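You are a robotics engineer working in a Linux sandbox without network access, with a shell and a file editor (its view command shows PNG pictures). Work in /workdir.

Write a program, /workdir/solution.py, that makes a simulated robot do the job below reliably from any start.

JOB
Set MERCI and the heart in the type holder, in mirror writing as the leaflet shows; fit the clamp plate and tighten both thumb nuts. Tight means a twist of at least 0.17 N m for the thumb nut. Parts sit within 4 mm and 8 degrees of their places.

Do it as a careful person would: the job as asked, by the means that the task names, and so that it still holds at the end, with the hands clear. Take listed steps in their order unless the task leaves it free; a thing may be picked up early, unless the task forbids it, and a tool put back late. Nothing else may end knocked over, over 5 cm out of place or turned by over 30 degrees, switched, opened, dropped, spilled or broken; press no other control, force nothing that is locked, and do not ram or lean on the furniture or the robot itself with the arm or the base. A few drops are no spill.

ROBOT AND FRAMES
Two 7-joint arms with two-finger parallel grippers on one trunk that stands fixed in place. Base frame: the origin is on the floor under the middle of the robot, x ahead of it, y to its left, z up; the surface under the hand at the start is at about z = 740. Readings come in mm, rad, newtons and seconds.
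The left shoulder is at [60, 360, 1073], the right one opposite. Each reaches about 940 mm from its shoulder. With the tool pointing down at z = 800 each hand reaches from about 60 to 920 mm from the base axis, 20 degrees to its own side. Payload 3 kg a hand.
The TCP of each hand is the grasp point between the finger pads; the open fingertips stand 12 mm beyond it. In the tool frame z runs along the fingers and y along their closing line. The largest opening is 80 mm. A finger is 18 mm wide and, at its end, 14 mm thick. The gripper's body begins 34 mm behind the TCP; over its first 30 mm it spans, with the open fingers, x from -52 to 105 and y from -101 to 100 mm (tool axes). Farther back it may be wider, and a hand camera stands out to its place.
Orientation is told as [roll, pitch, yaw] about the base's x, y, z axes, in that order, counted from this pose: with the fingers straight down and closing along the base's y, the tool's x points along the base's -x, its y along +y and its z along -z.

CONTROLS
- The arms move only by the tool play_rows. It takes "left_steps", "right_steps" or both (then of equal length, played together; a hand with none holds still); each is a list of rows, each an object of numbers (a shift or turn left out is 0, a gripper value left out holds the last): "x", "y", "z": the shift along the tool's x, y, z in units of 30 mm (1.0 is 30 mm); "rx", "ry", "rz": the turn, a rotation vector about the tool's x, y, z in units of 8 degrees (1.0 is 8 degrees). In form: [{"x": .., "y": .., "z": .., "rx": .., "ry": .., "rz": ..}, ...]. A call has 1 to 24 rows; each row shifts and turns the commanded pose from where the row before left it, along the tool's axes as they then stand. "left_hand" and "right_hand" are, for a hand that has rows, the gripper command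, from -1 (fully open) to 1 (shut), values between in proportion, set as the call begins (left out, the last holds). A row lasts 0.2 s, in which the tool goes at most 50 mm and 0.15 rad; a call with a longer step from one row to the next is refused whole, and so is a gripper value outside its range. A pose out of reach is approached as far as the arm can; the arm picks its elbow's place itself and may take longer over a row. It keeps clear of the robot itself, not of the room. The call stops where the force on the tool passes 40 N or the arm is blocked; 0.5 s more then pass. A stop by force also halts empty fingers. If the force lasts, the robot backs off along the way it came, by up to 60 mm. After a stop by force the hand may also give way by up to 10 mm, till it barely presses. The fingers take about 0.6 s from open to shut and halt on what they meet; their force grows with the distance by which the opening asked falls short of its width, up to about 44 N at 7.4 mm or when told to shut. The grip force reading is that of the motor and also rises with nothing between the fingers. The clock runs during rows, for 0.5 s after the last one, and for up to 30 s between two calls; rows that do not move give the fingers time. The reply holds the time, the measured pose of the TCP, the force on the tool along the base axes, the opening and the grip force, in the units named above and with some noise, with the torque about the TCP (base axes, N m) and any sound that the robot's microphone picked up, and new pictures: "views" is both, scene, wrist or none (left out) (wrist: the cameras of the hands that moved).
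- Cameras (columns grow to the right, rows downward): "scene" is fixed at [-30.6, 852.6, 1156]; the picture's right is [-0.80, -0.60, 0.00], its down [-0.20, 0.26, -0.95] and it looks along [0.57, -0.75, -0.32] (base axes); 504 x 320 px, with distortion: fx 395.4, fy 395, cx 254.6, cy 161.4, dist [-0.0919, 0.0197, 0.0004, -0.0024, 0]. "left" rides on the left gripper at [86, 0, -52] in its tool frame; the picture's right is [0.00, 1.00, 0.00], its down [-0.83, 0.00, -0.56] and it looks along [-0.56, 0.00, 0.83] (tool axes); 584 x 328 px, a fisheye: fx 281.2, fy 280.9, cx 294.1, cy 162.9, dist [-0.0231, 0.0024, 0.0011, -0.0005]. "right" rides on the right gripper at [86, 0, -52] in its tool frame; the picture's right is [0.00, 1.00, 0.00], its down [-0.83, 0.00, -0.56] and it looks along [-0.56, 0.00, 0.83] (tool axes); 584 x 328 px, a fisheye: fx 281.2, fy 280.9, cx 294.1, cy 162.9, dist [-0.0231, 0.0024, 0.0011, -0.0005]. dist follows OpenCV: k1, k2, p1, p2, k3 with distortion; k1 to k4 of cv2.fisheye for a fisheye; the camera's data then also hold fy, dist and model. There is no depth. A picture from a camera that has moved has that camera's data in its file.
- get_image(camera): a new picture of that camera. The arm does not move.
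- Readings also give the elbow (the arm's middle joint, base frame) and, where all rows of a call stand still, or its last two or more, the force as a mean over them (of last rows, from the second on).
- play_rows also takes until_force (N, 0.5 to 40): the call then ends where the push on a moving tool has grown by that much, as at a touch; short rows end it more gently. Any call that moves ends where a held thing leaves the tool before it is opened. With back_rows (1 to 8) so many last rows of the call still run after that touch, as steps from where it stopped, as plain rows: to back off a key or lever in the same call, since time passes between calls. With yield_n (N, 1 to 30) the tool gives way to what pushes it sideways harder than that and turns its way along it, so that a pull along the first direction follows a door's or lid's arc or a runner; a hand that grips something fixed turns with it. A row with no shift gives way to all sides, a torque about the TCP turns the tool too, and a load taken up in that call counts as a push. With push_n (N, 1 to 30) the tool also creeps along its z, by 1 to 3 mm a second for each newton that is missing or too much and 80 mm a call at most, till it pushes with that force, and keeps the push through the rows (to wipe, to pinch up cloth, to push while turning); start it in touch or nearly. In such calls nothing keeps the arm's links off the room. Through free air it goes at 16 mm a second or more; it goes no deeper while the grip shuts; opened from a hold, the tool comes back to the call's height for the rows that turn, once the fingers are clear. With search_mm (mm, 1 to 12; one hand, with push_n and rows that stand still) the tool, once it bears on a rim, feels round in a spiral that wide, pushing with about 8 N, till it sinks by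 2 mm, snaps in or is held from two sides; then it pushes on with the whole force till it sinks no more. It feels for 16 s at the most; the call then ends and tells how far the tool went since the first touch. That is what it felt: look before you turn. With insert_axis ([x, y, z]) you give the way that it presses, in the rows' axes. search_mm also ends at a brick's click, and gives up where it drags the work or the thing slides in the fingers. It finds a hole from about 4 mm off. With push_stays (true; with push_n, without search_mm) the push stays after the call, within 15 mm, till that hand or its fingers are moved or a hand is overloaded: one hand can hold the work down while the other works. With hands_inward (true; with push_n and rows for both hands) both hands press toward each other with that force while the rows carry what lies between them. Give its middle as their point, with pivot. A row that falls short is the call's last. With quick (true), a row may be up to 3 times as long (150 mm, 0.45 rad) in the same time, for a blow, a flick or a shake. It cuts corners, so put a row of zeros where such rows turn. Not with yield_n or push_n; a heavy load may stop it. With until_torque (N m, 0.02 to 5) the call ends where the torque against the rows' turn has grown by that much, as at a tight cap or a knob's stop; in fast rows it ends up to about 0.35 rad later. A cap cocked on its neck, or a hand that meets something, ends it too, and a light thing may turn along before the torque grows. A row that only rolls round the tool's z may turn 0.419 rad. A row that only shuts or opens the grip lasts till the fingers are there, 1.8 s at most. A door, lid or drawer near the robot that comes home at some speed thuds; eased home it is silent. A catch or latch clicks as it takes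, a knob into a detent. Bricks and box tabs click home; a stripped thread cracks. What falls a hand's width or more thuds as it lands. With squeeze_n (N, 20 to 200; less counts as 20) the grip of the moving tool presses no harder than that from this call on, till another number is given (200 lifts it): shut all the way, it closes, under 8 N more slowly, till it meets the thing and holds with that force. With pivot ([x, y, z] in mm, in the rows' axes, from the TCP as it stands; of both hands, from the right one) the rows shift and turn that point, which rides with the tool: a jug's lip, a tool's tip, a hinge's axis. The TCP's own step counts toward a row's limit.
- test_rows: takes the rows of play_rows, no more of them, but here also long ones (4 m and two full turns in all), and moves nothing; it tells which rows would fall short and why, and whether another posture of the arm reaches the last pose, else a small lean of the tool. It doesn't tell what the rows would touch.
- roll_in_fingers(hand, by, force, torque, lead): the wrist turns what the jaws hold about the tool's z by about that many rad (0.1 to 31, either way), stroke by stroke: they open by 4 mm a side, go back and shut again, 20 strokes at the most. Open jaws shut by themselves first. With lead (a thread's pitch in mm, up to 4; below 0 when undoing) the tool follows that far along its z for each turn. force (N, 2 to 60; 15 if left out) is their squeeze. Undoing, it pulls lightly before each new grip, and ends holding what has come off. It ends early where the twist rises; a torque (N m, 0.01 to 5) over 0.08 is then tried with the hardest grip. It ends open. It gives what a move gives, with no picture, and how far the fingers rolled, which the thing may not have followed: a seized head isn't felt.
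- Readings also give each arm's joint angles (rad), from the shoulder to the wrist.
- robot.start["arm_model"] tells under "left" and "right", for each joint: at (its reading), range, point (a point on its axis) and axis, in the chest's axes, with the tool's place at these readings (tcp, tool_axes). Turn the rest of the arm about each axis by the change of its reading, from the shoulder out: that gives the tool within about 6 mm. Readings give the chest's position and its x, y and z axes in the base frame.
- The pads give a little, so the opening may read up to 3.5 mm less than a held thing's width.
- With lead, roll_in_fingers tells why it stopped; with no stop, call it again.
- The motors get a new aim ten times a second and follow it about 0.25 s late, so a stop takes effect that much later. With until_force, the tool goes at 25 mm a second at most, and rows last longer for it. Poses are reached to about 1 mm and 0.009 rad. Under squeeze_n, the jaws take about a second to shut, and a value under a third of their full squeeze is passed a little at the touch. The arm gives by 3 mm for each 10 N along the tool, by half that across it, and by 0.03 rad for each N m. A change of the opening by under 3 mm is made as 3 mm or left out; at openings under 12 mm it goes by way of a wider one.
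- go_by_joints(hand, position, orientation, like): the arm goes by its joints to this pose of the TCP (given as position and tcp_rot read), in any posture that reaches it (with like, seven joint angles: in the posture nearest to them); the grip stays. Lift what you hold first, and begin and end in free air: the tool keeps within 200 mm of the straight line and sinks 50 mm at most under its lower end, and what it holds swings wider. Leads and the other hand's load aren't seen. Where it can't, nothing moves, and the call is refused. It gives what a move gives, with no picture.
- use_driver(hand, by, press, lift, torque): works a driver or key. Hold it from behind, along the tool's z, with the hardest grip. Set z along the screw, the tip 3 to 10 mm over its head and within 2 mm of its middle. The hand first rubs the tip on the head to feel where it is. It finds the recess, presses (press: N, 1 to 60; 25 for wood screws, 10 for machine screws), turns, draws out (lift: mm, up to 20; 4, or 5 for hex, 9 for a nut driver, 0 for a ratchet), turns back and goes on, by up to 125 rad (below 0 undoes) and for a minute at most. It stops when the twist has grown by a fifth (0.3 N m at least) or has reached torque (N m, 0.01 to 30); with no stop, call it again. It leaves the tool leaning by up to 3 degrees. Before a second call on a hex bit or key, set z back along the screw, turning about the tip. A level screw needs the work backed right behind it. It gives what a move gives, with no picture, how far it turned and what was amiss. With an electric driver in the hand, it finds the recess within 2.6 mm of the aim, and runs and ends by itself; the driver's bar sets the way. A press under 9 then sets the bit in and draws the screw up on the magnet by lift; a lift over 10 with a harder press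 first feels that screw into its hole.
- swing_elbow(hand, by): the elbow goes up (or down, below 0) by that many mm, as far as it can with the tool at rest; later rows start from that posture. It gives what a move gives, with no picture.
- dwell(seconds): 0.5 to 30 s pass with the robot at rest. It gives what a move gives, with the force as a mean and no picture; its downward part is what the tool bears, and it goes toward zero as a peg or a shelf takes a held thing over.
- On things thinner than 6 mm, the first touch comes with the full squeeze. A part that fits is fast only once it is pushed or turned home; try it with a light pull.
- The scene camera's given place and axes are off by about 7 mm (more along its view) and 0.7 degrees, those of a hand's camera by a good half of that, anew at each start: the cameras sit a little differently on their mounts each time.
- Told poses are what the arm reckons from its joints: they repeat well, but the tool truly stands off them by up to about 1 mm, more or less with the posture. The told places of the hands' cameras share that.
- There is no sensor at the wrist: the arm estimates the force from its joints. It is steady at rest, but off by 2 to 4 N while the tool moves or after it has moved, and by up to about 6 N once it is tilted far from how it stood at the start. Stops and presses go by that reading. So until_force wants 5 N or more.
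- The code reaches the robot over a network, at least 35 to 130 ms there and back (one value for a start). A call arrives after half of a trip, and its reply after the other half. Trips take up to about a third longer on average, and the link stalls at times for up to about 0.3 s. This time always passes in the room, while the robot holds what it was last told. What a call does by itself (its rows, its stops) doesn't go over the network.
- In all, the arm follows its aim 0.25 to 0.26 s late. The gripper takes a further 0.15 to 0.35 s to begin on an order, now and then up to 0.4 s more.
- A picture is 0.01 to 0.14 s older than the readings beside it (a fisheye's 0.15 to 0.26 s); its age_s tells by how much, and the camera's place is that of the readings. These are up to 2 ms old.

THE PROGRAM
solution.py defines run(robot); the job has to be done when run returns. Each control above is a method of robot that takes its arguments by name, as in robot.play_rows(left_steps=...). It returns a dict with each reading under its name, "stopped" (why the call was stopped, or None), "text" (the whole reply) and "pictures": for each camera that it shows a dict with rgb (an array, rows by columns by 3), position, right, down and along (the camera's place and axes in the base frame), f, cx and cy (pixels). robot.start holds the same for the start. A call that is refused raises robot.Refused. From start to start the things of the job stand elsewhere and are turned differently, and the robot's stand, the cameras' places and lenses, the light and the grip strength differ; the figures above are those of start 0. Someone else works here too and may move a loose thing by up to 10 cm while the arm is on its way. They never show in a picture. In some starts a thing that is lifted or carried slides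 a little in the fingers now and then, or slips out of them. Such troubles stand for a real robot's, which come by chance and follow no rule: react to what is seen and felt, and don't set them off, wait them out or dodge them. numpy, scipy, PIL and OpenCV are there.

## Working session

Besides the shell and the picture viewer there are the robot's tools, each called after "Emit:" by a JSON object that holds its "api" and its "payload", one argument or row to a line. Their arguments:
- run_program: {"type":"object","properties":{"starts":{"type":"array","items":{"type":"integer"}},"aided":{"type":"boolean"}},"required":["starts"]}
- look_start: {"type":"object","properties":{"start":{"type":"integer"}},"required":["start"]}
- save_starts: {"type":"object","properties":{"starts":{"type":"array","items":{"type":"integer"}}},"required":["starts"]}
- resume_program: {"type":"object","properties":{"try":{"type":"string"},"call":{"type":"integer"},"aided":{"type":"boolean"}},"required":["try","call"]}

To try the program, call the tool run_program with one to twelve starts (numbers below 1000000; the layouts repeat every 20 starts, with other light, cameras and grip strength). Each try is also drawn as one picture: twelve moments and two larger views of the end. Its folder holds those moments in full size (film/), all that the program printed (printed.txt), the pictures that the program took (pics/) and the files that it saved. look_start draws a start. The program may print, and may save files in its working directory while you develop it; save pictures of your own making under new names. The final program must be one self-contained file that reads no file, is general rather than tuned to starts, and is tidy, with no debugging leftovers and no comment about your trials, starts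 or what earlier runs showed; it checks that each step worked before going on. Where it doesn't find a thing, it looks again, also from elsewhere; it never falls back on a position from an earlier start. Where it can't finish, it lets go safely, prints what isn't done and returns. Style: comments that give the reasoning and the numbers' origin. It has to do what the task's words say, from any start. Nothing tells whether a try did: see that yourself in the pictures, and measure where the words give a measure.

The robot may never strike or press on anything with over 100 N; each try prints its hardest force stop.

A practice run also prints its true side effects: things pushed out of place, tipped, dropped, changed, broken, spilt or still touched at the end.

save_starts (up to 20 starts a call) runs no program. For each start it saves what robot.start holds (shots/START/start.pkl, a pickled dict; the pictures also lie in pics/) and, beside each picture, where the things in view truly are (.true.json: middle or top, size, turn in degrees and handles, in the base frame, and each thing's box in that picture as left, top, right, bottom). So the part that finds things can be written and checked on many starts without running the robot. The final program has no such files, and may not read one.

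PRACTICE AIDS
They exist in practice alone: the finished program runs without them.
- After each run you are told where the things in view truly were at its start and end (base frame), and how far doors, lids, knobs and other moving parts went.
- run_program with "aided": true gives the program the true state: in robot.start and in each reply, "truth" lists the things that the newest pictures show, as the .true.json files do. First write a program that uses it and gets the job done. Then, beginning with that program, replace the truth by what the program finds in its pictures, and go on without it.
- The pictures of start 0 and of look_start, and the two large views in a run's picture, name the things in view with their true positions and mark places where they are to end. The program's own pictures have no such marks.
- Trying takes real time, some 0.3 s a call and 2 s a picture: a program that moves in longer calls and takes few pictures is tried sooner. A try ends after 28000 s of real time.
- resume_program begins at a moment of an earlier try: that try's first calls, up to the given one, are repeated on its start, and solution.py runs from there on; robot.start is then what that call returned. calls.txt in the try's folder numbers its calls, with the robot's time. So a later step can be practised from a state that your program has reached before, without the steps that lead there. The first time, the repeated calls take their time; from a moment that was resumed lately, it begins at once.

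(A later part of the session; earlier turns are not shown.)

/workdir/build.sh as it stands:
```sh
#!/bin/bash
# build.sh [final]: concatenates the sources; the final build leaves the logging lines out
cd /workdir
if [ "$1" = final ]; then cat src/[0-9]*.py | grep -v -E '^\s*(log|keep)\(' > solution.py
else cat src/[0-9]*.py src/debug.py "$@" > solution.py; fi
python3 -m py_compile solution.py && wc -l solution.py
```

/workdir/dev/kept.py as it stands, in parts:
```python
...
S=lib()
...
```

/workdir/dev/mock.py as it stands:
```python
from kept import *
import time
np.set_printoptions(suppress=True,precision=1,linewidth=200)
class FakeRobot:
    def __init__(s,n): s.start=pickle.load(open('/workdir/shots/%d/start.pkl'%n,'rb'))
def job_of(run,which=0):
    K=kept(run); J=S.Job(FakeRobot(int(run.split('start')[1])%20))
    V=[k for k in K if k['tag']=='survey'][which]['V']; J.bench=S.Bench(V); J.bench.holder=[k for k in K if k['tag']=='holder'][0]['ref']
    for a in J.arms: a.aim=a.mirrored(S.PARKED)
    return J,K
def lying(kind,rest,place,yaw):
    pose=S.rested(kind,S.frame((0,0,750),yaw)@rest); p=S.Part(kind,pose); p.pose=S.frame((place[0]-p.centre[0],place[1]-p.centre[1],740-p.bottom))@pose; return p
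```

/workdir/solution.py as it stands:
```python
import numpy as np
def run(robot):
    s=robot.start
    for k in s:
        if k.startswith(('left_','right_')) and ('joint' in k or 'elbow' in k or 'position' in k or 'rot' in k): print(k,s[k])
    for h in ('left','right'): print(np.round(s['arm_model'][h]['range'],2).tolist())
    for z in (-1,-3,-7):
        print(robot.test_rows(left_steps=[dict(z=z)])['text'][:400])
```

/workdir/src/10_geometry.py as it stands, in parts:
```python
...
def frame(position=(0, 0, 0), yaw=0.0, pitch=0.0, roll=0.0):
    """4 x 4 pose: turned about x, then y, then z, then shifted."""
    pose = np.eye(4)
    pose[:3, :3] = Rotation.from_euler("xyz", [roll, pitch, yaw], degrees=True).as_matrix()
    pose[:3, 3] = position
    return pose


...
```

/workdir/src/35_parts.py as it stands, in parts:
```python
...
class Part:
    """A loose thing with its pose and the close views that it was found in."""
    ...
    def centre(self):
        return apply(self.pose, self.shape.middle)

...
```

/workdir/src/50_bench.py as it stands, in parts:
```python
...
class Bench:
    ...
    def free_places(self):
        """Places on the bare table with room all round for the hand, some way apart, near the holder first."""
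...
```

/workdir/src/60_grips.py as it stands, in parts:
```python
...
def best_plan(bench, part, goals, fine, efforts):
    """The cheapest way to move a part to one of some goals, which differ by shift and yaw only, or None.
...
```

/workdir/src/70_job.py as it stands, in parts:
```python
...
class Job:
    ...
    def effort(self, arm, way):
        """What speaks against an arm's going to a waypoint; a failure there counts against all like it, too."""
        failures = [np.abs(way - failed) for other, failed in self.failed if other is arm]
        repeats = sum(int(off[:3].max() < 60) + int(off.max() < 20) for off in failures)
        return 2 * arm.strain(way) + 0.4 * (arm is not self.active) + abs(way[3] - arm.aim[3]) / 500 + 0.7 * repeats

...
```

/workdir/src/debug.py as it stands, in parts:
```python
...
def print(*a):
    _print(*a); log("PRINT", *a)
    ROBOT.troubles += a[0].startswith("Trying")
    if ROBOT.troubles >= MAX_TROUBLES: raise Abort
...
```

```bash
cd /workdir && cut -c1-220 runs/021_start13/log.txt | grep -v "in place" | head -120
```

```text
  30    46 find holder 0.76 [415.7 -1.6 740.0] -86.17
  34    60 plate 0.86 [505.2 -291.8 753.4] 0.83
  38    66 examine [325.0 -59.0 750.0] I True 0.84 0.79 [326.5 -54.6 753.8] 149.21 0.00
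  42    74 examine [541.0 139.0 750.0] E True 0.86 0.78 [539.2 141.0 753.8] 9.67 0.00
  46    81 examine [544.0 -152.0 750.0] nut True 0.90 0.96 [546.6 -152.8 745.5] 40.25 0.00
  50    90 examine [487.0 208.0 750.0] L True 0.71 0.86 [486.6 208.4 759.8] -88.95 0.00
  54    98 examine [532.0 199.0 750.0] M True 0.82 0.85 [530.1 201.0 753.8] -160.65 0.00
  59   109 examine [367.0 -236.0 750.0] nut True 0.91 0.96 [362.3 -233.8 745.5] 11.77 0.00
  69   131 examine [424.0 259.0 750.0] A True 0.73 0.81 [424.8 262.4 761.5] -90.17 8.81
  73   138 examine [568.0 250.0 750.0] R True 0.83 0.91 [566.7 250.8 753.8] 117.34 0.00
  80   152 examine [502.0 -335.0 750.0] heart False 0.00 0.00 [503.6 -352.4 725.6] -142.31 90.00
  86   166 examine [688.0 229.0 750.0] C True 0.88 0.85 [686.2 230.1 753.8] -29.35 0.00
  90   172 examine [547.0 397.0 750.0] heart True 0.87 0.90 [543.9 400.1 753.8] -146.73 0.00
  90   172 STEP set the stamp M
  90   172 plan M True left [531.1 201.3 770.5 -160.6 -0.0 -0.0] [417.8 -33.1 782.5 -86.2 -0.0 0.0] [-1.0 0.0 30.5]
  93   178 last look M True 0.84 0.85 [0.4 -0.6 -0.0 -0.0 0.0 -1.6]
  96   183 grip 17.50 18.00 [-0.5 0.1 -0.8 -0.2 -0.2 -0.1]
  98   186 hold M 0.80 [-0.4 -0.1 0.0 0.0 -0.0 0.0] 17.50
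 100   189 hold M 0.85 [-0.1 0.1 0.0 -0.0 -0.0 0.0] 17.50
 100   189 holder 0.80 [0.1 -0.2 -0.0 0.0 0.0 0.1]
 103   196 press M 29.00 0.35 [0.2 0.5 9.9] [-0.4 -1.0 0.9]
 105   199 press M 7.50 -0.25 [0.4 0.3 -0.2] [0.8 0.0 3.5]
 109   205 holder 0.91 [-0.8 -1.0 -0.0 0.0 -0.0 0.1]
 109   205 STEP set the stamp E
 109   205 plan E True left [534.8 140.3 764.5 9.7 -0.0 0.0] [416.1 -13.8 776.5 -86.0 -0.0 0.0] [-4.5 0.0 24.5]
 111   210 last look E True 0.93 0.90 [-1.1 -0.2 0.0 -0.0 -0.0 -2.5]
 114   216 grip 17.50 18.00 [-0.0 -0.7 -0.0 -0.2 -0.2 -0.1]
 116   219 hold E 0.90 [-0.4 0.0 0.0 0.0 -0.0 -0.0] 17.50
 118   223 hold E 0.62 [0.2 -0.0 0.0 0.0 -0.0 -0.0] 17.50
 118   223 holder 0.83 [0.6 0.3 -0.0 -0.0 -0.0 -0.0]
 121   229 press E 29.00 -0.52 [-0.3 -0.2 9.0] [0.3 1.2 2.4]
 123   233 press E 7.50 0.18 [-0.1 0.3 0.2] [-1.1 0.6 2.3]
 127   240 holder 0.84 [0.8 -0.4 -0.0 0.0 0.0 -0.2]
 127   240 STEP set the stamp R
 127   240 plan R True left [568.7 246.8 765.5 117.3 10.0 0.0] [415.4 -1.5 777.5 -86.1 10.0 0.0] [-4.5 0.0 25.5]
 130   248 last look R True 0.86 0.83 [0.1 -0.3 0.0 -0.0 0.0 2.5]
 133   254 grip 17.80 18.00 [-1.1 0.4 0.1 0.1 0.0 -0.0]
 135   257 hold R 0.96 [-0.7 0.0 0.0 -0.0 -0.0 0.0] 17.80
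 138   265 hold R 0.89 [0.1 -0.0 0.0 -0.0 -0.0 0.0] 17.80
 138   265 holder 0.82 [0.7 0.2 -0.0 -0.0 -0.0 0.2]
 141   271 press R 29.00 0.43 [0.2 -0.1 9.9] [-1.1 0.8 2.7]
 143   274 press R 7.50 -0.47 [0.7 -0.2 -0.5] [-0.2 -1.1 4.7]
 147   281 holder 0.77 [1.4 -0.1 -0.0 0.0 -0.0 0.0]
 147   281 STEP set the stamp C
 147   281 plan C False left [687.4 232.3 771.5 -119.3 -40.0 0.0] [323.2 27.2 771.5 -120.0 -40.0 0.0] [0.0 2.5 31.5]
 150   291 last look C True 0.82 0.85 [-0.2 -0.1 0.0 0.0 0.0 1.6]
 153   298 grip 15.20 15.50 [-0.4 0.6 0.8 -0.3 0.0 0.2]
 155   301 hold C 0.85 [-0.0 0.3 0.0 -0.0 -0.0 0.0] 15.20
 157   306    stopped: play_rows stopped in row 21 (left hand): the held thing left the tool; the commanded pose is now the measured one
 157   306 PRINT Trying to set the stamp C: the left arm did not get where it was sent (stopped in row 21 (left hand): the held thing left the tool; the commanded pose is now the measured one).
 189   361 find holder 0.83 [415.2 -2.6 740.0] -85.92
 193   372 examine [328.0 25.0 750.0] C True 0.85 0.83 [326.7 24.0 753.8] -29.16 0.00
 197   383 examine [517.0 -254.0 750.0] nut False 0.00 0.48 [506.9 -233.5 752.0] -11.80 90.00
 201   390 examine [505.0 -335.0 750.0] heart False 0.00 0.00 [498.5 -321.1 724.9] 168.96 98.05
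 201   390 STEP set the stamp C
 201   390 plan C True right [324.1 25.5 768.5 150.8 0.0 0.0] [414.3 11.2 780.5 94.1 -0.0 0.0] [-3.0 0.0 28.5]
 204   396 last look C True 0.84 0.59 [1.1 -0.3 -0.0 -0.0 0.0 -3.3]
 207   402 grip 17.50 18.00 [-0.2 -0.2 -0.0 0.3 -0.1 -0.0]
 209   405 hold C 0.88 [-1.6 -0.0 0.0 0.0 -0.0 -0.0] 17.50
 211   408 hold C 0.73 [0.1 -0.1 0.1 0.0 -0.0 -0.0] 17.50
 211   408 holder 0.98 [-0.3 0.9 -0.0 -0.0 0.0 -0.0]
 214   414 press C 29.00 -0.52 [0.2 -0.2 9.0] [-0.2 1.3 0.3]
 216   418 press C 7.50 0.08 [-0.2 0.1 0.1] [-0.8 0.4 1.1]
 220   425 holder 0.88 [3.0 0.7 -0.0 -0.0 0.0 0.2]
 220   425 STEP set the stamp I
 220   425 plan I True right [322.2 -52.0 764.5 149.2 0.0 -0.0] [414.7 25.0 776.5 94.2 -0.0 0.0] [-5.0 0.0 24.5]
 222   429 last look I True 0.82 0.53 [-0.2 0.3 0.0 -0.0 -0.0 -3.3]
 225   434 grip 17.50 18.00 [-0.3 -0.3 -0.1 0.3 0.1 0.2]
 227   437 hold I 0.91 [-1.1 -0.1 0.0 0.0 -0.0 -0.0] 17.50
 229   439    stopped: play_rows stopped in row 4 (right hand): the held thing left the tool; the commanded pose is now the measured one
 229   439 PRINT Trying to set the stamp I: the right arm did not get where it was sent (stopped in row 4 (right hand): the held thing left the tool; the commanded pose is now the measured one).
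 261   489 find holder 0.84 [415.5 -3.1 740.0] -85.67
 270   510 examine [361.0 -50.0 750.0] I True 0.85 0.63 [360.7 -49.3 745.5] 89.13 90.00
 276   525 examine [502.0 -335.0 750.0] L False 0.11 0.51 [511.8 -347.2 734.2] 150.26 40.35
 276   525 STEP set the stamp I
 276   525 plan I False left [366.1 -54.9 753.5 -45.5 -2.0 -0.0] [496.9 63.3 753.5 -60.0 -2.0 0.0] [-8.0 0.0 21.5]
 281   539 last look I True 0.92 0.00 [0.0 0.2 1.1 0.8 0.0 -0.0]
 284   545 grip 17.50 18.00 [-0.2 0.0 0.3 -0.1 -0.2 -0.1]
 286   548 hold I 0.73 [0.3 -0.0 0.0 0.0 0.0 -0.0] 17.50
 288   551 hold I 0.70 [1.4 0.1 0.1 -0.0 -0.0 0.0] 17.50
 302   579 examine [493.0 70.0 745.5] I True 0.87 0.80 [494.2 68.7 745.5] -85.10 90.00
 302   579 plan I False right [498.1 62.5 753.5 121.6 -2.0 0.0] [329.2 25.0 753.5 180.0 -2.0 0.0] [-8.0 0.0 21.0]
 305   587 last look I True 0.88 0.75 [-0.0 -0.5 -0.3 0.0 0.0 0.0]
 308   594 grip 17.50 18.00 [-0.9 0.5 -0.5 0.2 0.2 -0.0]
 310   596 hold I 0.61 [0.9 -0.0 0.0 -0.0 0.0 0.0] 17.50
 312   600 hold I 0.66 [-0.5 -0.0 0.0 0.0 -0.0 -0.0] 17.50
 317   607    test: right right hand would fall short: row 3 (row 3: joint 1, 2 at its end (1 is at the shoulder); short by 12.0 mm and 0.803 rad; another posture of the arm reaches the last pose)
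 318   607    test: right right hand would fall short: row 3, 4 (row 3: joint 1, 2 at its end (1 is at the shoulder); short by 3.0 mm and 0.14 rad; another posture of the arm reaches the last pose)
 327   628 examine [322.0 25.0 745.5] I True 0.86 0.78 [321.2 25.1 745.5] 180.00 90.00
 327   628 plan I False right [328.4 25.1 753.5 180.0 -2.0 0.0] [500.2 70.0 753.5 180.0 -2.0 0.0] [-8.0 0.0 21.0]
 329   635 last look I True 0.88 0.69 [-0.0 -1.4 -0.4 -2.5 -0.0 0.0]
 332   641 grip 17.50 18.00 [-0.2 0.2 -0.2 0.2 -0.1 0.1]
 334   644 hold I 0.71 [0.2 0.0 0.0 -0.0 0.0 0.0] 17.50
 336   647 hold I 0.83 [-0.1 0.0 0.0 0.0 0.0 -0.0] 17.50
 348   667 examine [493.0 70.0 745.5] I True 0.86 0.82 [492.8 69.5 745.5] 29.01 90.00
 348   667 plan I False right [500.1 69.8 753.5 182.4 -2.0 -0.0] [329.2 25.0 753.5 180.0 -2.0 0.0] [-8.0 0.0 21.0]
 350   674 last look I True 0.88 0.87 [0.0 0.2 0.0 0.0 0.0 0.0]
 353   680 grip 17.50 18.00 [0.4 0.3 -0.1 -0.2 0.1 0.1]
 355   683 hold I 0.78 [0.6 0.0 0.0 -0.0 0.0 0.0] 17.50
 357   686 hold I 0.66 [-0.2 0.0 0.0 0.0 -0.0 -0.0] 17.50
 362   693    test: right right hand would fall short: row 3 (row 3: joint 1, 2 at its end (1 is at the shoulder); short by 12.0 mm and 0.75 rad; another posture of the arm reaches the last pose)
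 363   693    test: right right hand would fall short: row 3, 4 (row 3: joint 1, 2 at its end (1 is at the shoulder); short by 3.0 mm and 0.14 rad; another posture of the arm reaches the last pose)
 372   715 examine [322.0 25.0 745.5] L True 0.84 0.60 [324.1 24.8 745.0] 21.95 90.00
 372   715 plan L False right [330.3 24.8 753.5 180.6 -2.0 0.0] [499.2 70.0 753.5 180.0 -2.0 0.0] [8.5 0.0 20.0]
 374   722 last look L True 0.89 0.59 [-0.0 -0.0 -0.6 -0.8 -0.0 0.0]
 377   728 grip 17.50 18.00 [0.2 0.2 -0.0 0.3 -0.0 0.1]
 379   731 hold L 0.93 [-2.1 0.0 -0.0 0.0 -0.0 -0.0] 17.50
 381   734 hold L 0.80 [0.1 0.0 -0.0 -0.0 0.0 0.0] 17.50
 393   754 examine [493.0 70.0 745.0] I True 0.86 0.82 [493.9 70.3 745.5] 6.51 90.00
 393   754 PRINT Trying to set the stamp I: the I could not be brought into a good grip.
 424   803 find holder 0.72 [415.5 -3.4 740.0] -85.56
 424   803 STEP set the stamp I
 424   803 plan I False left [500.6 70.5 754.0 1.3 6.0 0.0] [328.8 -2.0 754.0 0.0 6.0 0.0] [-8.5 0.0 20.5]
 427   811 last look I True 0.92 0.00 [0.0 1.2 -0.2 2.5 -0.0 -0.0]
 430   818 grip 17.50 18.00 [0.3 -0.8 -0.4 0.2 0.1 -0.0]
 432   821 hold I 0.72 [0.2 0.1 0.0 -0.0 0.0 0.0] 17.50
 434   824 hold I 0.73 [0.0 -0.1 0.0 -0.0 0.0 -0.0] 17.50
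 447   850 examine [322.0 -2.0 745.5] I True 0.87 0.80 [320.8 -2.2 745.5] -121.98 90.00
 447   850 plan I False left [327.6 -2.0 754.0 -178.3 -6.0 -0.0] [505.8 -101.0 754.0 -180.0 -6.0 0.0] [-8.5 0.0 20.5]
 449   857 last look I True 0.85 0.72 [0.0 1.0 0.0 1.6 -0.0 -0.0]
```

```bash
cd /workdir && cut -c1-220 runs/021_start0/log.txt | grep -v "in place" | grep -v -E " (holder|press) " | head -150
```

```text
  34    60 plate 0.87 [399.3 -195.6 753.5] 0.67
  42    73 examine [511.0 157.0 750.0] I False 0.73 0.47 [515.6 158.4 745.5] 157.95 90.00
  46    84 examine [571.0 151.0 750.0] E True 0.77 0.89 [569.4 151.1 753.8] 6.33 0.00
  53   101 examine [358.0 241.0 750.0] M True 0.83 0.83 [356.7 240.8 753.8] -107.89 0.00
  57   109 examine [559.0 4.0 750.0] nut True 0.90 0.93 [560.1 4.5 745.5] 2.83 0.00
  65   122 examine [487.0 259.0 750.0] L True 0.78 0.80 [486.0 258.7 759.8] -90.12 0.00
  74   143 examine [424.0 313.0 750.0] A True 0.74 0.76 [424.0 311.0 759.8] -89.99 0.00
  89   180 examine [373.0 367.0 750.0] C True 0.75 0.86 [374.3 367.2 747.8] -18.01 90.00
  93   191 examine [322.0 373.0 750.0] R True 0.83 0.82 [325.9 371.2 753.8] 8.81 0.00
  98   202 examine [463.0 -221.0 750.0] nut True 0.91 0.88 [465.0 -220.4 745.5] 17.10 0.00
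 102   214 examine [607.0 385.0 750.0] heart True 0.86 0.87 [608.0 387.8 753.8] -31.64 0.00
 102   214 PRINT Trying to set the stamp M: not all stamps and nuts were found.
 141   281 examine [511.0 160.0 750.0] I True 0.85 0.75 [515.6 157.9 745.5] 173.36 90.00
 141   281 STEP set the stamp M
 141   281 plan M True right [357.0 241.7 770.5 72.1 0.0 -0.0] [398.9 102.3 782.5 -5.3 -0.0 -0.0] [-1.0 0.0 30.5]
 144   287 last look M True 0.90 0.80 [-0.2 0.8 -0.0 -0.0 -0.0 -1.6]
 147   292 grip 17.30 18.00 [0.1 -0.2 -0.0 0.1 -0.0 0.1]
 149   295 hold M 0.90 [-0.9 -0.1 0.0 0.0 -0.0 -0.0] 17.30
 151   298 hold M 0.84 [-0.1 0.1 0.0 0.0 -0.0 -0.0] 17.30
 160   315 STEP set the stamp E
 160   315 plan E True right [564.9 150.7 764.5 6.3 -0.0 -0.0] [417.6 100.7 776.5 174.7 0.0 0.0] [-4.5 0.0 24.5]
 162   318 last look E True 0.88 0.91 [0.9 0.7 0.0 0.0 -0.0 3.3]
 165   324 grip 17.30 18.00 [0.3 0.4 -1.1 -0.1 0.2 0.1]
 167   327 hold E 0.76 [0.6 -0.1 0.0 0.0 -0.0 0.0] 17.30
 169   333 hold E 0.63 [0.1 -0.0 0.0 -0.0 -0.0 0.0] 17.30
 178   349 STEP set the stamp R
 178   349 plan R True right [322.5 370.7 766.5 188.8 0.0 -0.0] [429.4 100.3 778.5 -5.6 -0.0 -0.0] [-3.5 0.0 26.5]
 180   354 last look R True 0.87 0.68 [0.7 0.7 -0.0 -0.0 -0.0 -3.3]
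 183   360 grip 17.30 18.00 [-0.3 0.7 -0.6 0.1 -0.2 0.2]
 185   363 hold R 0.89 [-1.3 -0.0 -0.0 -0.0 0.0 0.0] 17.30
 187   367    stopped: play_rows stopped in row 12 (right hand): the held thing left the tool; the commanded pose is now the measured one
 187   367 PRINT Trying to set the stamp R: the right arm did not get where it was sent (stopped in row 12 (right hand): the held thing left the tool; the commanded pose is now the measured one).
 227   444 examine [364.0 265.0 750.0] R True 0.76 0.82 [363.3 265.1 753.8] -67.37 0.00
 233   461 examine [397.0 -242.0 750.0] L False 0.00 0.62 [408.0 -262.0 741.2] 161.37 49.99
 233   461 STEP set the stamp R
 233   461 plan R True right [361.9 268.4 766.5 112.6 0.0 -0.0] [429.2 99.8 778.5 -5.1 0.0 -0.0] [-3.5 0.0 26.5]
 236   468 last look R True 0.87 0.62 [0.8 1.0 -0.0 0.0 0.0 0.0]
 239   474 grip 17.30 18.00 [0.8 -0.2 -0.4 -0.1 -0.0 0.0]
 241   477 hold R 0.76 [-1.7 -0.1 0.0 0.0 -0.0 -0.0] 17.30
 243   481 hold R 0.31 [-0.2 0.1 0.0 -0.0 -0.0 0.0] 17.30
 243   481 PRINT Trying to set the stamp R: the R has slid in the fingers.
 288   568 examine [364.0 268.0 750.0] R True 0.81 0.78 [364.4 266.6 753.8] -67.99 0.00
 288   568 STEP set the stamp R
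 288   568 plan R True left [362.8 270.7 765.5 -68.0 10.0 0.0] [429.5 99.8 777.5 -185.2 10.0 0.0] [-4.5 0.0 25.5]
 291   574 last look R True 0.92 0.95 [-0.1 0.3 -0.0 -0.0 -0.0 -0.8]
 294   580 grip 17.30 18.00 [-0.0 -0.3 0.2 0.1 -0.0 -0.1]
 296   583 hold R 0.96 [-1.1 0.1 0.0 0.0 0.0 -0.0] 17.30
 298   588 hold R 0.85 [0.2 -0.0 0.0 0.0 0.0 -0.0] 17.30
 307   604 STEP set the stamp C
 307   604 plan C False right [364.6 361.4 756.3 31.3 -30.0 0.0] [499.2 -50.4 767.4 60.0 50.0 0.0] [8.5 0.0 25.0]
 314   625 last look C True 0.75 0.88 [0.0 -0.2 0.1 0.0 0.0 0.0]
 317   632 grip 17.30 18.00 [-0.2 -0.9 -1.4 -0.2 0.2 -0.0]
 319   634 hold C 0.74 [1.5 -0.0 0.0 0.0 0.0 -0.0] 17.30
 321   640 hold C 0.73 [-0.3 -0.0 0.0 0.0 0.0 -0.0] 17.30
 329   652 examine [496.0 -56.0 754.9] C True 0.83 0.82 [498.3 -53.3 753.8] 60.02 0.00
 329   652 plan C True right [496.8 -55.9 768.5 60.0 0.0 0.0] [442.1 98.5 780.5 174.9 -0.0 0.0] [-3.0 0.0 28.5]
 331   657 last look C True 0.87 0.66 [0.1 -0.2 0.0 -0.0 0.0 0.0]
 334   662 grip 17.30 18.00 [-0.3 0.3 -0.4 -0.1 -0.0 0.2]
 336   665 hold C 0.82 [-0.7 -0.1 0.1 0.0 -0.0 -0.0] 17.30
 338   670 hold C 0.81 [0.2 -0.1 0.1 0.0 -0.0 -0.0] 17.30
 347   687 STEP set the stamp I
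 347   687 plan I False right [518.9 153.8 754.0 129.0 6.0 0.0] [336.6 2.5 754.0 120.0 6.0 0.0] [-8.5 0.0 19.0]
 349   692 last look I True 0.89 0.34 [-0.0 0.6 -0.2 0.8 0.0 0.0]
 352   699 grip 17.00 18.00 [0.0 0.7 -0.3 0.2 -0.2 -0.0]
 353   700    stopped: play_rows stopped in row 4 (right hand): the held thing left the tool; the commanded pose is now the measured one
 353   700 PRINT Trying to set the stamp I: the right arm did not get where it was sent (stopped in row 4 (right hand): the held thing left the tool; the commanded pose is now the measured one).
 397   779 examine [514.0 151.0 750.0] I False 0.78 0.59 [517.4 152.8 745.5] -120.75 90.00
 405   796 examine [433.0 631.0 750.0] heart False 0.71 0.13 [437.3 625.3 747.6] -59.88 98.05
 412   808    test: left_ left hand would fall short: row 1, 2 (row 1: joint 1, 7 at its end (1 is at the shoulder); short by 2.0 mm and 0.105 rad; another posture of the arm reaches the last pose)
 413   808    test: left_ left hand would fall short: row 2, 3 (row 2: joint 1, 7 at its end (1 is at the shoulder); short by 1.0 mm and 0.122 rad; another posture of the arm reaches the last pose)
 414   808    test: left_ left hand would fall short: row 2, 3, 4 (row 2: joint 1, 7 at its end (1 is at the shoulder); short by 1.0 mm and 0.122 rad; another posture of the arm reaches the last pose)
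 415   808    test: left_ left hand would fall short: row 3 (row 3: joint 1, 7 at its end (1 is at the shoulder); short by 56.0 mm and 0.017 rad; another posture of the arm reaches the last pose)
 416   808    test: left_ left hand would fall short: row 4 (row 4: joint 1, 7 at its end (1 is at the shoulder); short by 67.0 mm and 0.017 rad; another posture of the arm reaches the last pose)
 417   808    test: left_ left hand would fall short: row 2, 3 (row 2: joint 1, 7 at its end (1 is at the shoulder); short by 18.0 mm and 0.14 rad; another posture of the arm reaches the last pose)
 418   808    test: left_ left hand would fall short: row 2, 3 (row 2: joint 1, 7 at its end (1 is at the shoulder); short by 3.0 mm and 0.157 rad; another posture of the arm reaches the last pose)
 419   808    test: left_ left hand would fall short: row 2, 3 (row 2: joint 1, 7 at its end (1 is at the shoulder); short by 3.0 mm and 0.157 rad; another posture of the arm reaches the last pose)
 420   808    test: left_ left hand would fall short: row 3, 4, 5 (row 3: joint 1, 7 at its end (1 is at the shoulder); short by 2.0 mm and 0.157 rad; another posture of the arm reaches the last pose)
 421   808    test: left_ left hand would fall short: row 4 (row 4: joint 1, 7 at its end (1 is at the shoulder); short by 66.0 mm and 0.017 rad; another posture of the arm reaches the last pose)
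 422   808    test: left_ left hand would fall short: row 2, 3 (row 2: joint 1, 7 at its end (1 is at the shoulder); short by 24.0 mm and 0.209 rad; another posture of the arm reaches the last pose)
 423   808    test: left_ left hand would fall short: row 4 (row 4: joint 1, 7 at its end (1 is at the shoulder); short by 66.0 mm and 0.017 rad; another posture of the arm reaches the last pose)
 425   816 examine [508.0 670.0 750.0] heart False 0.59 -0.00 [529.1 728.0 756.5] 170.29 90.00
 431   828 examine [484.0 -482.0 750.0] heart False 0.47 0.60 [481.6 -481.5 734.4] -29.97 0.00
 442   854 examine [568.0 670.0 750.0] heart False 0.63 -0.08 [562.0 697.9 771.0] 64.13 40.15
 450   868 examine [514.0 712.0 750.0] heart False 0.63 0.03 [550.5 779.5 767.2] -5.89 90.33
 459   890 examine [568.0 709.0 750.0] heart False 0.50 0.54 [552.2 706.1 756.5] 163.38 90.00
 459   890 PRINT Trying to set the stamp I: not all stamps and nuts were found.
 459   890 real time 1042.58 in calls 717.28
```

```bash
cd /workdir && ./build.sh && cat > dev/t31.py <<'EOF'
from mock import *
import sys
UPR=[S.frame()]+[S.frame(**{a:g}) for g in (10,-10) for a in ("pitch","roll")]
def resting(kind,turn):
    p=S.Part(kind,turn); return S.frame((*-p.centre[:2],-p.bottom))@turn
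for run in sys.argv[1:]:
  J,K=job_of(run,0); B=J.bench
  B.loose=[S.Part(k['kind'],k['pose']) for k in K if k['tag']=='plate'][:1]
  places=B.free_places(); print(run,np.array(places)[:,:2].round().tolist())
  eff={a:(lambda w,a=a:J.effort(a,w)) for a in J.arms}
  base=list(B.loose)
  for kind,spin in (('I',0),('I',90),('M',0),('heart',90)):
    for place in places[:4]:
      row=''; t0=time.time()
      for yaw in range(60,301,30):
        p=lying(kind,S.frame(pitch=90)@S.frame(yaw=spin),place,yaw); B.loose=base+[p]; r='.'
        others=[q for q in places if np.linalg.norm(q-place)>1]
        for i,rest in enumerate(UPR):
            goals=[S.frame(q,y)@resting(kind,rest) for q in others for y in range(0,360,30)]
            pl=S.best_plan(B,p,goals,False,eff)
            if pl: r=str(i); break
        row+=r
      print(kind,spin,place[:2],row,'%.1f'%(time.time()-t0),flush=True)
EOF
(timeout 550 python3 dev/t31.py 021_start13 > /tmp/a.txt &) ; timeout 550 python3 dev/t31.py 021_start7 > /tmp/b.txt; sleep 5; cat /tmp/a.txt /tmp/b.txt
```

```text
1889 solution.py
021_start13 [[346.0, -149.0], [322.0, 25.0], [325.0, 121.0], [325.0, 193.0], [484.0, -131.0], [493.0, 70.0], [328.0, -320.0], [325.0, 265.0], [499.0, -62.0], [649.0, 307.0]]
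I 0 [ 346. -149.] .11.00000 2.8
I 0 [322.  25.] 110010011 3.1
I 0 [325. 121.] 000010011 2.4
I 0 [325. 193.] 01000.000 2.4
I 90 [ 346. -149.] .22.22222 2.1
I 90 [322.  25.] 2222.2222 2.4
I 90 [325. 121.] 222222222 1.9
I 90 [325. 193.] 2.222.222 1.8
M 0 [ 346. -149.] 100.00000 1.5
M 0 [322.  25.] 000010000 1.6
M 0 [325. 121.] 000010010 1.7
M 0 [325. 193.] 010001000 1.5
heart 90 [ 346. -149.] .22.22222 1.6
heart 90 [322.  25.] 2222.2222 2.0
heart 90 [325. 121.] 222222222 1.6
heart 90 [325. 193.] 2.222.222 1.5
021_start7 [[358.0, 19.0], [463.0, -32.0], [445.0, -194.0], [382.0, -146.0], [259.0, 70.0], [280.0, -488.0], [484.0, -440.0], [418.0, -473.0], [454.0, -266.0], [529.0, 274.0]]
I 0 [358.  19.] 0001..111 2.6
I 0 [463. -32.] 00011.101 2.7
I 0 [ 445. -194.] 000101100 2.5
I 0 [ 382. -146.] 111.11.10 2.3
I 90 [358.  19.] 2222..... 2.1
I 90 [463. -32.] 2222..222 2.1
I 90 [ 445. -194.] 222.2.222 2.2
I 90 [ 382. -146.] 2....2..2 1.9
M 0 [358.  19.] 0000.1111 1.8
M 0 [463. -32.] 000011000 1.4
M 0 [ 445. -194.] 000101100 1.6
M 0 [ 382. -146.] 011110110 1.8
heart 90 [358.  19.] 2222..... 1.4
heart 90 [463. -32.] 2222..222 1.6
heart 90 [ 445. -194.] 222.2.222 1.9
heart 90 [ 382. -146.] 2....2..2 1.5
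```

```bash
cd /workdir && cat runs/022_start7/printed.txt | cut -c1-260 | head -40; tail -30 runs/021_start7/log.txt | cut -c1-200; grep -n -B12 -A3 "no free way" runs/021_start5/log.txt | cut -c1-220
```

```text
left_position [497.3, 120.1, 809.0]
left_tcp_rot [-0.002, -0.261, -2.616]
left_joint angles [-0.428, 0.6, 0.829, 2.272, -0.389, 0.653, -1.937]
left_elbow [290.2, 397.9, 1302.1]
right_position [339.9, -670.2, 1059.7]
right_tcp_rot [-0.004, 0.0, -0.348]
right_joint angles [-2.375, -1.382, 1.112, 2.391, 1.101, 1.728, -1.36]
right_elbow [330.0, -203.0, 1168.1]
[[-2.86, 2.86], [-1.73, 1.73], [-2.86, 2.86], [0.1, 3.04], [-2.86, 2.86], [-0.58, 3.12], [-3.65, 2.08]]
[[-2.86, 2.86], [-1.73, 1.73], [-2.86, 2.86], [0.1, 3.04], [-2.86, 2.86], [-0.58, 3.12], [-3.65, 2.08]]
every row is in reach
every row is in reach
every row is in reach
 120   163 PRINT Trying to set the stamp M: the left arm has no free way.
 123   169    test: left_ left hand would fall short: row 1, 2, 3, 4 (row 1: the arm would meet the other arm; short by 256.0 mm and 1.03 rad; another posture of the arm reaches the last pose)
 124   169    test: left_ left hand would fall short: row 1, 2, 3, 4, 5 (row 1: the arm would meet the other arm; short by 191.0 mm and 0.768 rad; another posture of the arm reaches the last pose)
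 125   169    test: left_ left hand would fall short: row 1, 2, 3, 4, 5 (row 1: the arm would meet the other arm; short by 137.0 mm and 0.768 rad; another posture of the arm reaches the last pose)
 126   169    test: left_ left hand would fall short: row 1, 2, 3, 4, 5 (row 1: the arm would meet the other arm; short by 248.0 mm and 0.768 rad; another posture of the arm reaches the last pose)
 127   169    test: left_ left hand would fall short: row 1, 2, 3, 4, 5 (row 1: the arm would meet the other arm; short by 52.0 mm and 0.0 rad; another posture of the arm reaches the last pose)
 128   169    test: left_ left hand would fall short: row 1, 2, 3, 4, 5 (row 1: the arm would meet the other arm; short by 255.0 mm and 0.768 rad; another posture of the arm reaches the last pose)
 128   169 PRINT Trying to set the stamp M: the left arm has no free way.
 130   172    test: left_ left hand would fall short: row 1, 2, 3, 4, 5 (row 1: the arm would meet the other arm; short by 162.0 mm and 0.785 rad; another posture of the arm reaches the last pose)
 131   172    test: left_ left hand would fall short: row 1, 2, 3, 4, 5 (row 1: the arm would meet the other arm; short by 162.0 mm and 0.785 rad; another posture of the arm reaches the last pose)
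 132   172    test: left_ left hand would fall short: row 1, 2, 3, 4, 5, 6 (row 1: the arm would meet the other arm; short by 52.0 mm and 0.0 rad; another posture of the arm reaches the last pose)
 133   172    test: left_ left hand would fall short: row 1, 2, 3, 4, 5 (row 1: the arm would meet the other arm; short by 109.0 mm and 0.785 rad; another posture of the arm reaches the last pose)
 134   172    test: left_ left hand would fall short: row 1, 2, 3, 4, 5 (row 1: the arm would meet the other arm; short by 218.0 mm and 0.785 rad; another posture of the arm reaches the last pose)
 135   172    test: left_ left hand would fall short: row 1, 2, 3, 4, 5 (row 1: the arm would meet the other arm; short by 169.0 mm and 0.785 rad; another posture of the arm reaches the last pose)
 135   172 PRINT Trying to set the stamp M: the left arm has no free way.
 137   176    test: left_ left hand would fall short: row 1, 2, 3, 4, 5 (row 1: the arm would meet the other arm; short by 176.0 mm and 0.785 rad; another posture of the arm reaches the last pose)
 138   176    test: left_ left hand would fall short: row 1, 2, 3, 4, 5 (row 1: the arm would meet the other arm; short by 176.0 mm and 0.785 rad; another posture of the arm reaches the last pose)
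 139   176    test: left_ left hand would fall short: row 1, 2, 3, 4, 5 (row 1: the arm would meet the other arm; short by 122.0 mm and 0.785 rad; another posture of the arm reaches the last pose)
 140   176    test: left_ left hand would fall short: row 1, 2, 3, 4, 5 (row 1: the arm would meet the other arm; short by 233.0 mm and 0.785 rad; another posture of the arm reaches the last pose)
 141   176    test: left_ left hand would fall short: row 1, 2, 3, 4, 5, 6 (row 1: the arm would meet the other arm; short by 52.0 mm and 0.0 rad; another posture of the arm reaches the last pose)
 142   176    test: left_ left hand would fall short: row 1, 2, 3, 4, 5 (row 1: the arm would meet the other arm; short by 184.0 mm and 0.785 rad; another posture of the arm reaches the last pose)
 142   176 PRINT Trying to set the stamp M: the left arm has no free way.
 144   179    test: left_ left hand would fall short: row 1, 2, 3, 4, 5 (row 1: the arm would meet the other arm; short by 191.0 mm and 0.785 rad; another posture of the arm reaches the last pose)
 145   179    test: left_ left hand would fall short: row 1, 2, 3, 4, 5 (row 1: the arm would meet the other arm; short by 191.0 mm and 0.785 rad; another posture of the arm reaches the last pose)
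 146   179    test: left_ left hand would fall short: row 1, 2, 3, 4, 5 (row 1: the arm would meet the other arm; short by 137.0 mm and 0.785 rad; another posture of the arm reaches the last pose)
 147   179    test: left_ left hand would fall short: row 1, 2, 3, 4, 5 (row 1: the arm would meet the other arm; short by 248.0 mm and 0.785 rad; another posture of the arm reaches the last pose)
 148   179    test: left_ left hand would fall short: row 1, 2, 3, 4, 5, 6 (row 1: the arm would meet the other arm; short by 52.0 mm and 0.0 rad; another posture of the arm reaches the last pose)
 149   179    test: left_ left hand would fall short: row 1, 2, 3, 4, 5 (row 1: the arm would meet the other arm; short by 255.0 mm and 0.785 rad; another posture of the arm reaches the last pose)
 149   179 PRINT Trying to set the stamp M: the left arm has no free way.
 149   179 real time 408.20 in calls 160.37
80- 261   487 in place C 0.00 0.93 [-2.4 -0.4 0.0 -0.0 0.0 -0.8]
81- 261   487 STEP set the stamp I
82- 261   487 plan I True left [614.5 248.1 764.5 -39.6 0.0 -0.0] [608.2 -187.7 776.5 -2.9 -0.0 -0.0] [-5.0 0.0 24.5]
83- 267   501 last look I True 0.88 0.85 [0.6 0.5 0.0 -0.0 -0.0 0.8]
84- 270   507 grip 17.70 18.00 [0.1 0.0 -0.8 -0.2 0.2 0.1]
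85- 272   509 hold I 1.00 [-0.8 -0.1 0.0 0.0 -0.0 -0.0] 17.70
86- 273   509    test: left_ left hand would fall short: row 2, 3, 4 (row 2: joint 1 at its end (1 is at the shoulder); short by 134.0 mm and 0.192 rad; another posture of the arm reaches the last pose)
87- 274   509    test: left_ left hand would fall short: row 2, 3, 4 (row 2: joint 1 at its end (1 is at the shoulder); short by 134.0 mm and 0.192 rad; another posture of the arm reaches the last pose)
88- 275   509    test: left_ left hand would fall short: row 1, 2, 3, 4 (row 1: joint 1, 2 at its end (1 is at the shoulder); short by 37.0 mm and 0.035 rad; another posture of the arm reaches the last pose)
89- 276   509    test: left_ left hand would fall short: row 2, 3, 4 (row 2: joint 1, 2 at its end (1 is at the shoulder); short by 133.0 mm and 0.122 rad; another posture of the arm reaches the last pose)
90- 277   509    test: left_ left hand would fall short: row 2, 3, 4 (row 2: joint 1 at its end (1 is at the shoulder); short by 177.0 mm and 0.244 rad; another posture of the arm reaches the last pose)
91- 278   509    test: left_ left hand would fall short: row 2, 3, 4 (row 2: joint 1 at its end (1 is at the shoulder); short by 121.0 mm and 0.157 rad; another posture of the arm reaches the last pose)
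92: 278   509 PRINT Trying to set the stamp I: the left arm has no free way.
93- 315   571 find holder 0.91 [635.7 -188.2 740.0] -2.83
94- 315   571 in place M 0.00 0.89 [-0.2 -0.0 0.0 0.0 0.0 0.0]
95- 315   571 in place E 0.00 0.91 [-0.4 -0.1 -0.0 -0.0 0.0 -0.8]
```

```bash
cd /workdir && ls runs/022_start7; tail -8 runs/022_start7/calls.txt | cut -c1-400; ls src; cat src/ex4.py | head -40; sed -n 95,112p runs/021_start7/calls.txt | cut -c1-200
```

```text
calls.txt
film
film.png
pics
printed.txt
solution.py
76 148.6 s play_rows
77 150.7 s test_rows
78 153.1 s play_rows
79 153.5 s test_rows
80 155.8 s play_rows
81 155.9 s test_rows
82 156.0 s test_rows
83 156.1 s test_rows
10_geometry.py
20_camera.py
25_fit.py
30_things.py
35_parts.py
40_arm.py
50_bench.py
60_grips.py
70_job.py
collect.py
debug.py
ex1.py
ex2.py
ex3.py
ex4.py
ex_common.py
tmp_view.py
np.set_printoptions(suppress=True,linewidth=200,precision=2)
def run(robot):
    s=robot.start
    s.setdefault('pictures',{})
    s['pictures']['left']=robot.get_image(camera='left')['pictures']['left']
    A=Arm(robot,'left'); mid=A.aim.copy(); print(mid, A.gap)
    def nut(): return [(t['centre'][:2],t['yaw']) for t in robot.get_image(camera='left')['truth'] if t['name'] in('type holder',) or ('nut' in t['name'] and t['centre'][2]>760)]
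    def tail(): return [l for l in A.reply['text'].split('\n') if not l.startswith(('left_','right_','t:','chest'))]
    A.opening=None
    for shut in (1,0):
      for step in (2,5):
        for thr in (0.1,0.15,0.2,0.25,0.3,0.4):
            out=[]
            for rep in range(2 if shut else 2*(thr<0.3)):
                A.spread(33); A.move([turned(mid,20-20*rep)])
                if shut: A.spread(0)
                a=A.where[3]; f=A.reading('finger_force')
                st=A.play(rows_through(A.aim,between(A.aim,turned(A.aim,-20),5,step)),until_torque=thr)
                out.append((bool(st),round(float(A.where[3]-a),1),float(A.reading('moment')[2]))); A.aim=A.where if st else turned(A.aim,-20)
            print(shut,step,thr,out,f)
      print(nut())
    for o in [dict(by=0.6,torque=0.26,lead=1),dict(by=1.05,torque=0.26,lead=1),dict(by=0.6,torque=0.26,lead=1,force=30),dict(by=1.05,torque=0.26,lead=1,force=30),dict(by=0.3,torque=0.22,force=30),dict(by=0.6,torque=0.22)]:
        A.spread(33); A.move([turned(mid,30)]); t=A.reply['t']
        A.reply=robot.roll_in_fingers(hand='left',**o); A.aim=A.where; A.opening=None
        print(o,round(A.reply['t']-t,1),A.where-mid,tail())
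    print(nut())
95 159.1 s test_rows
96 162.6 s play_rows
97 163.1 s test_rows
98 163.2 s test_rows
99 163.4 s test_rows
100 163.5 s test_rows
101 163.7 s test_rows
102 163.8 s test_rows
103 164.0 s test_rows
104 164.1 s test_rows
105 164.3 s test_rows
106 164.4 s test_rows
107 164.6 s test_rows
108 164.7 s test_rows
109 164.9 s test_rows
110 165.0 s test_rows
111 165.2 s test_rows
112 165.4 s test_rows
```

```bash
cd /workdir && cat > solution.py <<'EOF'
import numpy as np
def show(r, side, tag):
    print(tag, r.get("t"), r.get("stopped"), r[side+"_position"], r[side+"_tcp_rot"], r[side+"_joint angles"], r[side+"_elbow"])
    print("   ", [l for l in r["text"].split("\n") if not l.startswith(("left_","right_","t:","chest"))])
def run(robot):
    s = robot.start
    show(s, "right", "start")
    for by in (300, 300):
        try: show(robot.swing_elbow(hand="right", by=by), "right", "swing")
        except robot.Refused as e: print("refused", e)
    for like in ([-0.9,-0.1,0.0,2.3,0.0,0.9,-0.5],):
        try: show(robot.go_by_joints(hand="right", position=[340,-670,1100], orientation=[0,0,-0.35], like=like), "right", "joints")
        except robot.Refused as e: print("refused", e)
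    for by in (300, -100, 300):
        try: show(robot.swing_elbow(hand="right", by=by), "right", "swing")
        except robot.Refused as e: print("refused", e)
EOF
grep -h -m3 "" runs/021_start7/calls.txt; ls runs/021_start7
```

```text
1 3.8 s play_rows
2 7.0 s play_rows
3 7.1 s test_rows
calls.txt
film
film.png
kept.pkl
log.txt
pics
printed.txt
solution.py
```

Emit:
{"api": "resume_program", "payload": {
  "try": "021_start7",
  "call": 96,
  "aided": true
}}

```text
start 7: the program ran to its end; ended at 173 s after 6 calls; force stops 0; side effects: none; picture: runs/023_start7/film.png
truly, at the start (base frame, mm): type holder middle [316.0, -73.0, 757.0], turned -86.0 degrees; heart stamp middle [517.0, 184.0, 754.0], turned 6.0 degrees; letter i stamp middle [440.0, 305.0, 745.0], turned 141.0 degrees; letter c stamp middle [465.0, 55.0, 754.0], turned 103.0 degrees; letter r stamp middle [481.0, -115.0, 754.0], turned 81.0 degrees; letter e stamp middle [276.0, 131.0, 760.0], turned -140.0 degrees; letter m stamp middle [492.0, 123.0, 754.0], turned -63.0 degrees; clamp plate middle [372.0, -304.0, 756.0], turned -69.0 degrees; thumb nut middle [525.0, -258.0, 746.0], turned -52.0 degrees; thumb nut middle [286.0, -347.0, 750.0], turned 100.0 degrees; clamp rest middle [344.0, -315.0, 747.0], turned -69.0 degrees; letter l stamp middle [365.0, 189.0, 760.0], turned -101.0 degrees; type board middle [340.0, 221.0, 743.0], turned -101.0 degrees; letter a stamp middle [314.0, 252.0, 760.0], turned -101.0 degrees; leaflet middle [686.0, -111.0, 873.0], turned -94.0 degrees; spacer bead middle [432.0, -579.0, 750.0], turned -90.0 degrees
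truly, at the end (base frame, mm): type holder middle [316.0, -73.0, 757.0], turned -86.0 degrees; letter c stamp middle [465.0, 55.0, 754.0], turned 103.0 degrees; letter r stamp middle [481.0, -115.0, 754.0], turned 81.0 degrees; letter e stamp middle [276.0, 131.0, 760.0], turned -140.0 degrees; letter m stamp middle [492.0, 123.0, 754.0], turned -63.0 degrees; clamp plate middle [372.0, -304.0, 756.0], turned -69.0 degrees; thumb nut middle [525.0, -258.0, 746.0], turned -52.0 degrees; thumb nut middle [286.0, -347.0, 750.0], turned 100.0 degrees; clamp rest middle [344.0, -315.0, 747.0], turned -69.0 degrees; leaflet middle [686.0, -111.0, 873.0], turned -94.0 degrees; spacer bead middle [432.0, -579.0, 750.0], turned -90.0 degrees; small bead middle [378.0, -579.0, 754.0], turned -90.0 degrees; end knob middle [378.0, -687.0, 755.0], turned -90.0 degrees; small bead middle [378.0, -633.0, 754.0], turned -90.0 degrees; new bead middle [378.0, -741.0, 757.0], turned -90.0 degrees; cracked bead middle [432.0, -687.0, 757.0], turned -90.0 degrees
start 162.6 None [339.9, -670.8, 1059.5] [-0.004, 0.0, -0.348] [-2.377, -1.381, 1.112, 2.389, 1.1, 1.726, -1.36] [330.0, -203.0, 1169.1]
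    ["left joints allow a turn about the tool's z of: [1.92, -3.665]"]
swing 165.0 None [339.9, -670.9, 1059.4] [0.0, 0.0, -0.351] [-1.311, -0.419, 0.447, 2.494, 0.206, 1.04, -0.653] [78.9, -292.2, 1391.9]
    ['right hand out of reach, approached as far as the arm can: row 1']
swing 166.0 None [340.4, -670.5, 1059.4] [0.002, 0.0, -0.349] [-1.312, -0.419, 0.45, 2.494, 0.208, 1.04, -0.654] [78.9, -292.2, 1391.9]
    ['right hand out of reach, approached as far as the arm can: row 1']
joints 167.5 None [340.3, -670.2, 1099.8] [-0.002, -0.004, -0.349] [-0.84, -0.419, 0.003, 2.429, 0.0, 1.127, -0.487] [25.1, -319.9, 1395.2]
    []
swing 168.4 None [340.2, -670.2, 1099.6] [-0.002, -0.002, -0.351] [-0.841, -0.419, 0.005, 2.429, 0.002, 1.127, -0.487] [25.1, -319.9, 1395.2]
    ['right hand out of reach, approached as far as the arm can: row 1']
swing 170.8 None [340.1, -670.4, 1099.9] [-0.002, -0.002, -0.351] [0.428, -0.918, -1.005, 2.37, -0.747, 1.429, 0.143] [-114.9, -516.0, 1300.0]
    []
swing 172.9 None [340.3, -670.0, 1100.1] [0.0, -0.002, -0.351] [-0.576, -0.431, -0.236, 2.428, -0.108, 1.134, -0.396] [0.0, -344.0, 1394.0]
    ['right hand out of reach, approached as far as the arm can: row 1']
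```

```bash
cd /workdir && ./build.sh && grep -H -E "PRINT Trying" runs/021_start{3,5,8,12,15,19,9,11,17}/log.txt | cut -c1-170; grep -H -E " holder 0\.[0-5]" runs/021*/log.txt | cut -c1-150; grep -H -E " hold .* 0\.[0-5][0-9] \[" runs/021*/log.txt | cut -c1-150
```

```text
1889 solution.py
runs/021_start3/log.txt:  92   167 PRINT Trying to set the stamp M: the M has slid in the fingers.
runs/021_start3/log.txt: 164   309 PRINT Trying to set the stamp E: the E has slid in the fingers.
runs/021_start3/log.txt: 294   563 PRINT Trying to set the stamp heart: the left arm did not get where it was sent (stopped in row 4 (left hand): the held thing left the 
runs/021_start3/log.txt: 385   776 PRINT Trying to fit the clamp plate: the holder is not where it was.
runs/021_start5/log.txt: 123   216 PRINT Trying to set the stamp E: the E does not sit right.
runs/021_start5/log.txt: 204   380 PRINT Trying to set the stamp C: the C is not where it was.
runs/021_start5/log.txt: 278   509 PRINT Trying to set the stamp I: the left arm has no free way.
runs/021_start5/log.txt: 459   783 PRINT Trying to put thumb nut 1 on its stud: the nut has slid in the fingers.
runs/021_start8/log.txt: 148   264 PRINT Trying to set the stamp C: the C has slid in the fingers.
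runs/021_start8/log.txt: 151   270 PRINT Trying to set the stamp C: the right arm did not get where it was sent (stopped in row 16 (right hand): the held thing left the t
runs/021_start15/log.txt: 272   521 PRINT Trying to tighten thumb nut 1: the fingers met something on their way to a nut.
runs/021_start19/log.txt: 238   429 PRINT Trying to put thumb nut 2 on its stud: the holder is not where it was.
runs/021_start11/log.txt: 226   434 PRINT Trying to put thumb nut 1 on its stud: the holder is not where it was.
runs/021_start11/log.txt: 263   498 PRINT Trying to put thumb nut 1 on its stud: the right arm did not get where it was sent (stopped in row 9 (right hand): the force on 
runs/021_start11/log.txt: 298   552 PRINT Trying to put thumb nut 1 on its stud: the right arm did not get where it was sent (stopped in row 5 (right hand): the force on 
runs/021_start11/log.txt: 333   607 PRINT Trying to put thumb nut 1 on its stud: the right arm did not get where it was sent (stopped in row 5 (right hand): the force on 
runs/021_start11/log.txt: 337   613 PRINT Trying to put thumb nut 1 on its stud: the right arm did not get where it was sent (None).
runs/021_start17/log.txt:  94   195 PRINT Trying to set the stamp M: not all stamps and nuts were found.
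runs/021_start17/log.txt: 249   484 PRINT Trying to fit the clamp plate: the plate is not where it was.
runs/021_start17/log.txt: 284   551 PRINT Trying to fit the clamp plate: no hand can take the plate.
runs/021_start17/log.txt: 315   601 PRINT Trying to fit the clamp plate: no hand can take the plate.
runs/021_start17/log.txt: 346   654 PRINT Trying to fit the clamp plate: no hand can take the plate.
runs/021_start11/log.txt: 226   434 holder 0.49 [-0.2 0.3 -0.0 0.0 0.0 -0.5]
runs/021_start11/log.txt: 296   550 find holder 0.10 [488.8 -629.4 740.0] 179.90
runs/021_start11/log.txt: 331   604 find holder 0.03 [496.1 -628.4 740.0] -179.92
runs/021_start19/log.txt: 221   396 holder 0.51 [-0.2 -0.6 -0.0 -0.0 0.0 0.6]
runs/021_start19/log.txt: 226   404 holder 0.52 [-1.1 0.1 -0.0 -0.0 0.0 -0.0]
runs/021_start19/log.txt: 238   429 holder 0.48 [3.8 -0.0 -0.0 0.0 -0.0 -0.3]
runs/021_start3/log.txt: 385   776 holder 0.27 [1.4 -4.0 -0.0 -0.0 -0.0 5.0]
runs/021_start5/log.txt: 522   908 holder 0.59 [0.1 0.4 -0.0 0.0 0.0 -0.0]
runs/021_start0/log.txt: 243   481 hold R 0.31 [-0.2 0.1 0.0 -0.0 -0.0 0.0] 17.30
runs/021_start11/log.txt: 224   430 hold nut 0.52 [-0.7 -0.0 0.0 -0.0 0.0 0.0] 23.10
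runs/021_start11/log.txt: 226   434 hold nut 0.55 [-0.3 -0.0 0.0 0.0 0.0 0.0] 23.10
runs/021_start12/log.txt: 172   369 hold C 0.53 [2.0 0.1 0.0 -0.0 -0.0 -0.0] 17.50
runs/021_start19/log.txt: 236   426 hold nut 0.57 [-0.2 0.0 0.0 0.0 -0.0 -0.0] 23.90
runs/021_start19/log.txt: 238   429 hold nut 0.59 [-0.0 0.0 0.0 0.0 -0.0 -0.0] 23.90
runs/021_start3/log.txt:  92   167 hold M 0.35 [0.3 0.1 0.0 0.0 -0.0 -0.0] 17.20
runs/021_start3/log.txt: 164   309 hold E 0.43 [1.4 -0.0 0.0 0.0 -0.0 -0.0] 17.60
runs/021_start5/log.txt: 114   202 hold E 0.50 [0.1 -0.1 0.0 -0.0 -0.0 0.0] 17.70
runs/021_start5/log.txt: 425   720 hold heart 0.57 [1.1 0.0 0.1 -0.0 -0.0 -0.0] 17.70
runs/021_start5/log.txt: 457   779 hold nut 0.50 [0.2 0.1 -0.0 -0.0 -0.0 -0.0] 24.00
runs/021_start5/log.txt: 459   783 hold nut 0.48 [-0.4 0.2 0.0 0.0 0.0 0.0] 24.00
runs/021_start8/log.txt: 112   197 hold E 0.53 [2.4 0.2 0.0 -0.0 -0.0 -0.0] 17.50
runs/021_start8/log.txt: 148   264 hold C 0.31 [-2.2 -0.1 0.0 0.0 -0.0 -0.0] 17.30
runs/021_start8/log.txt: 253   459 hold plate 0.59 [0.0 -0.1 0.0 0.0 -0.3 -0.1] 39.30
```

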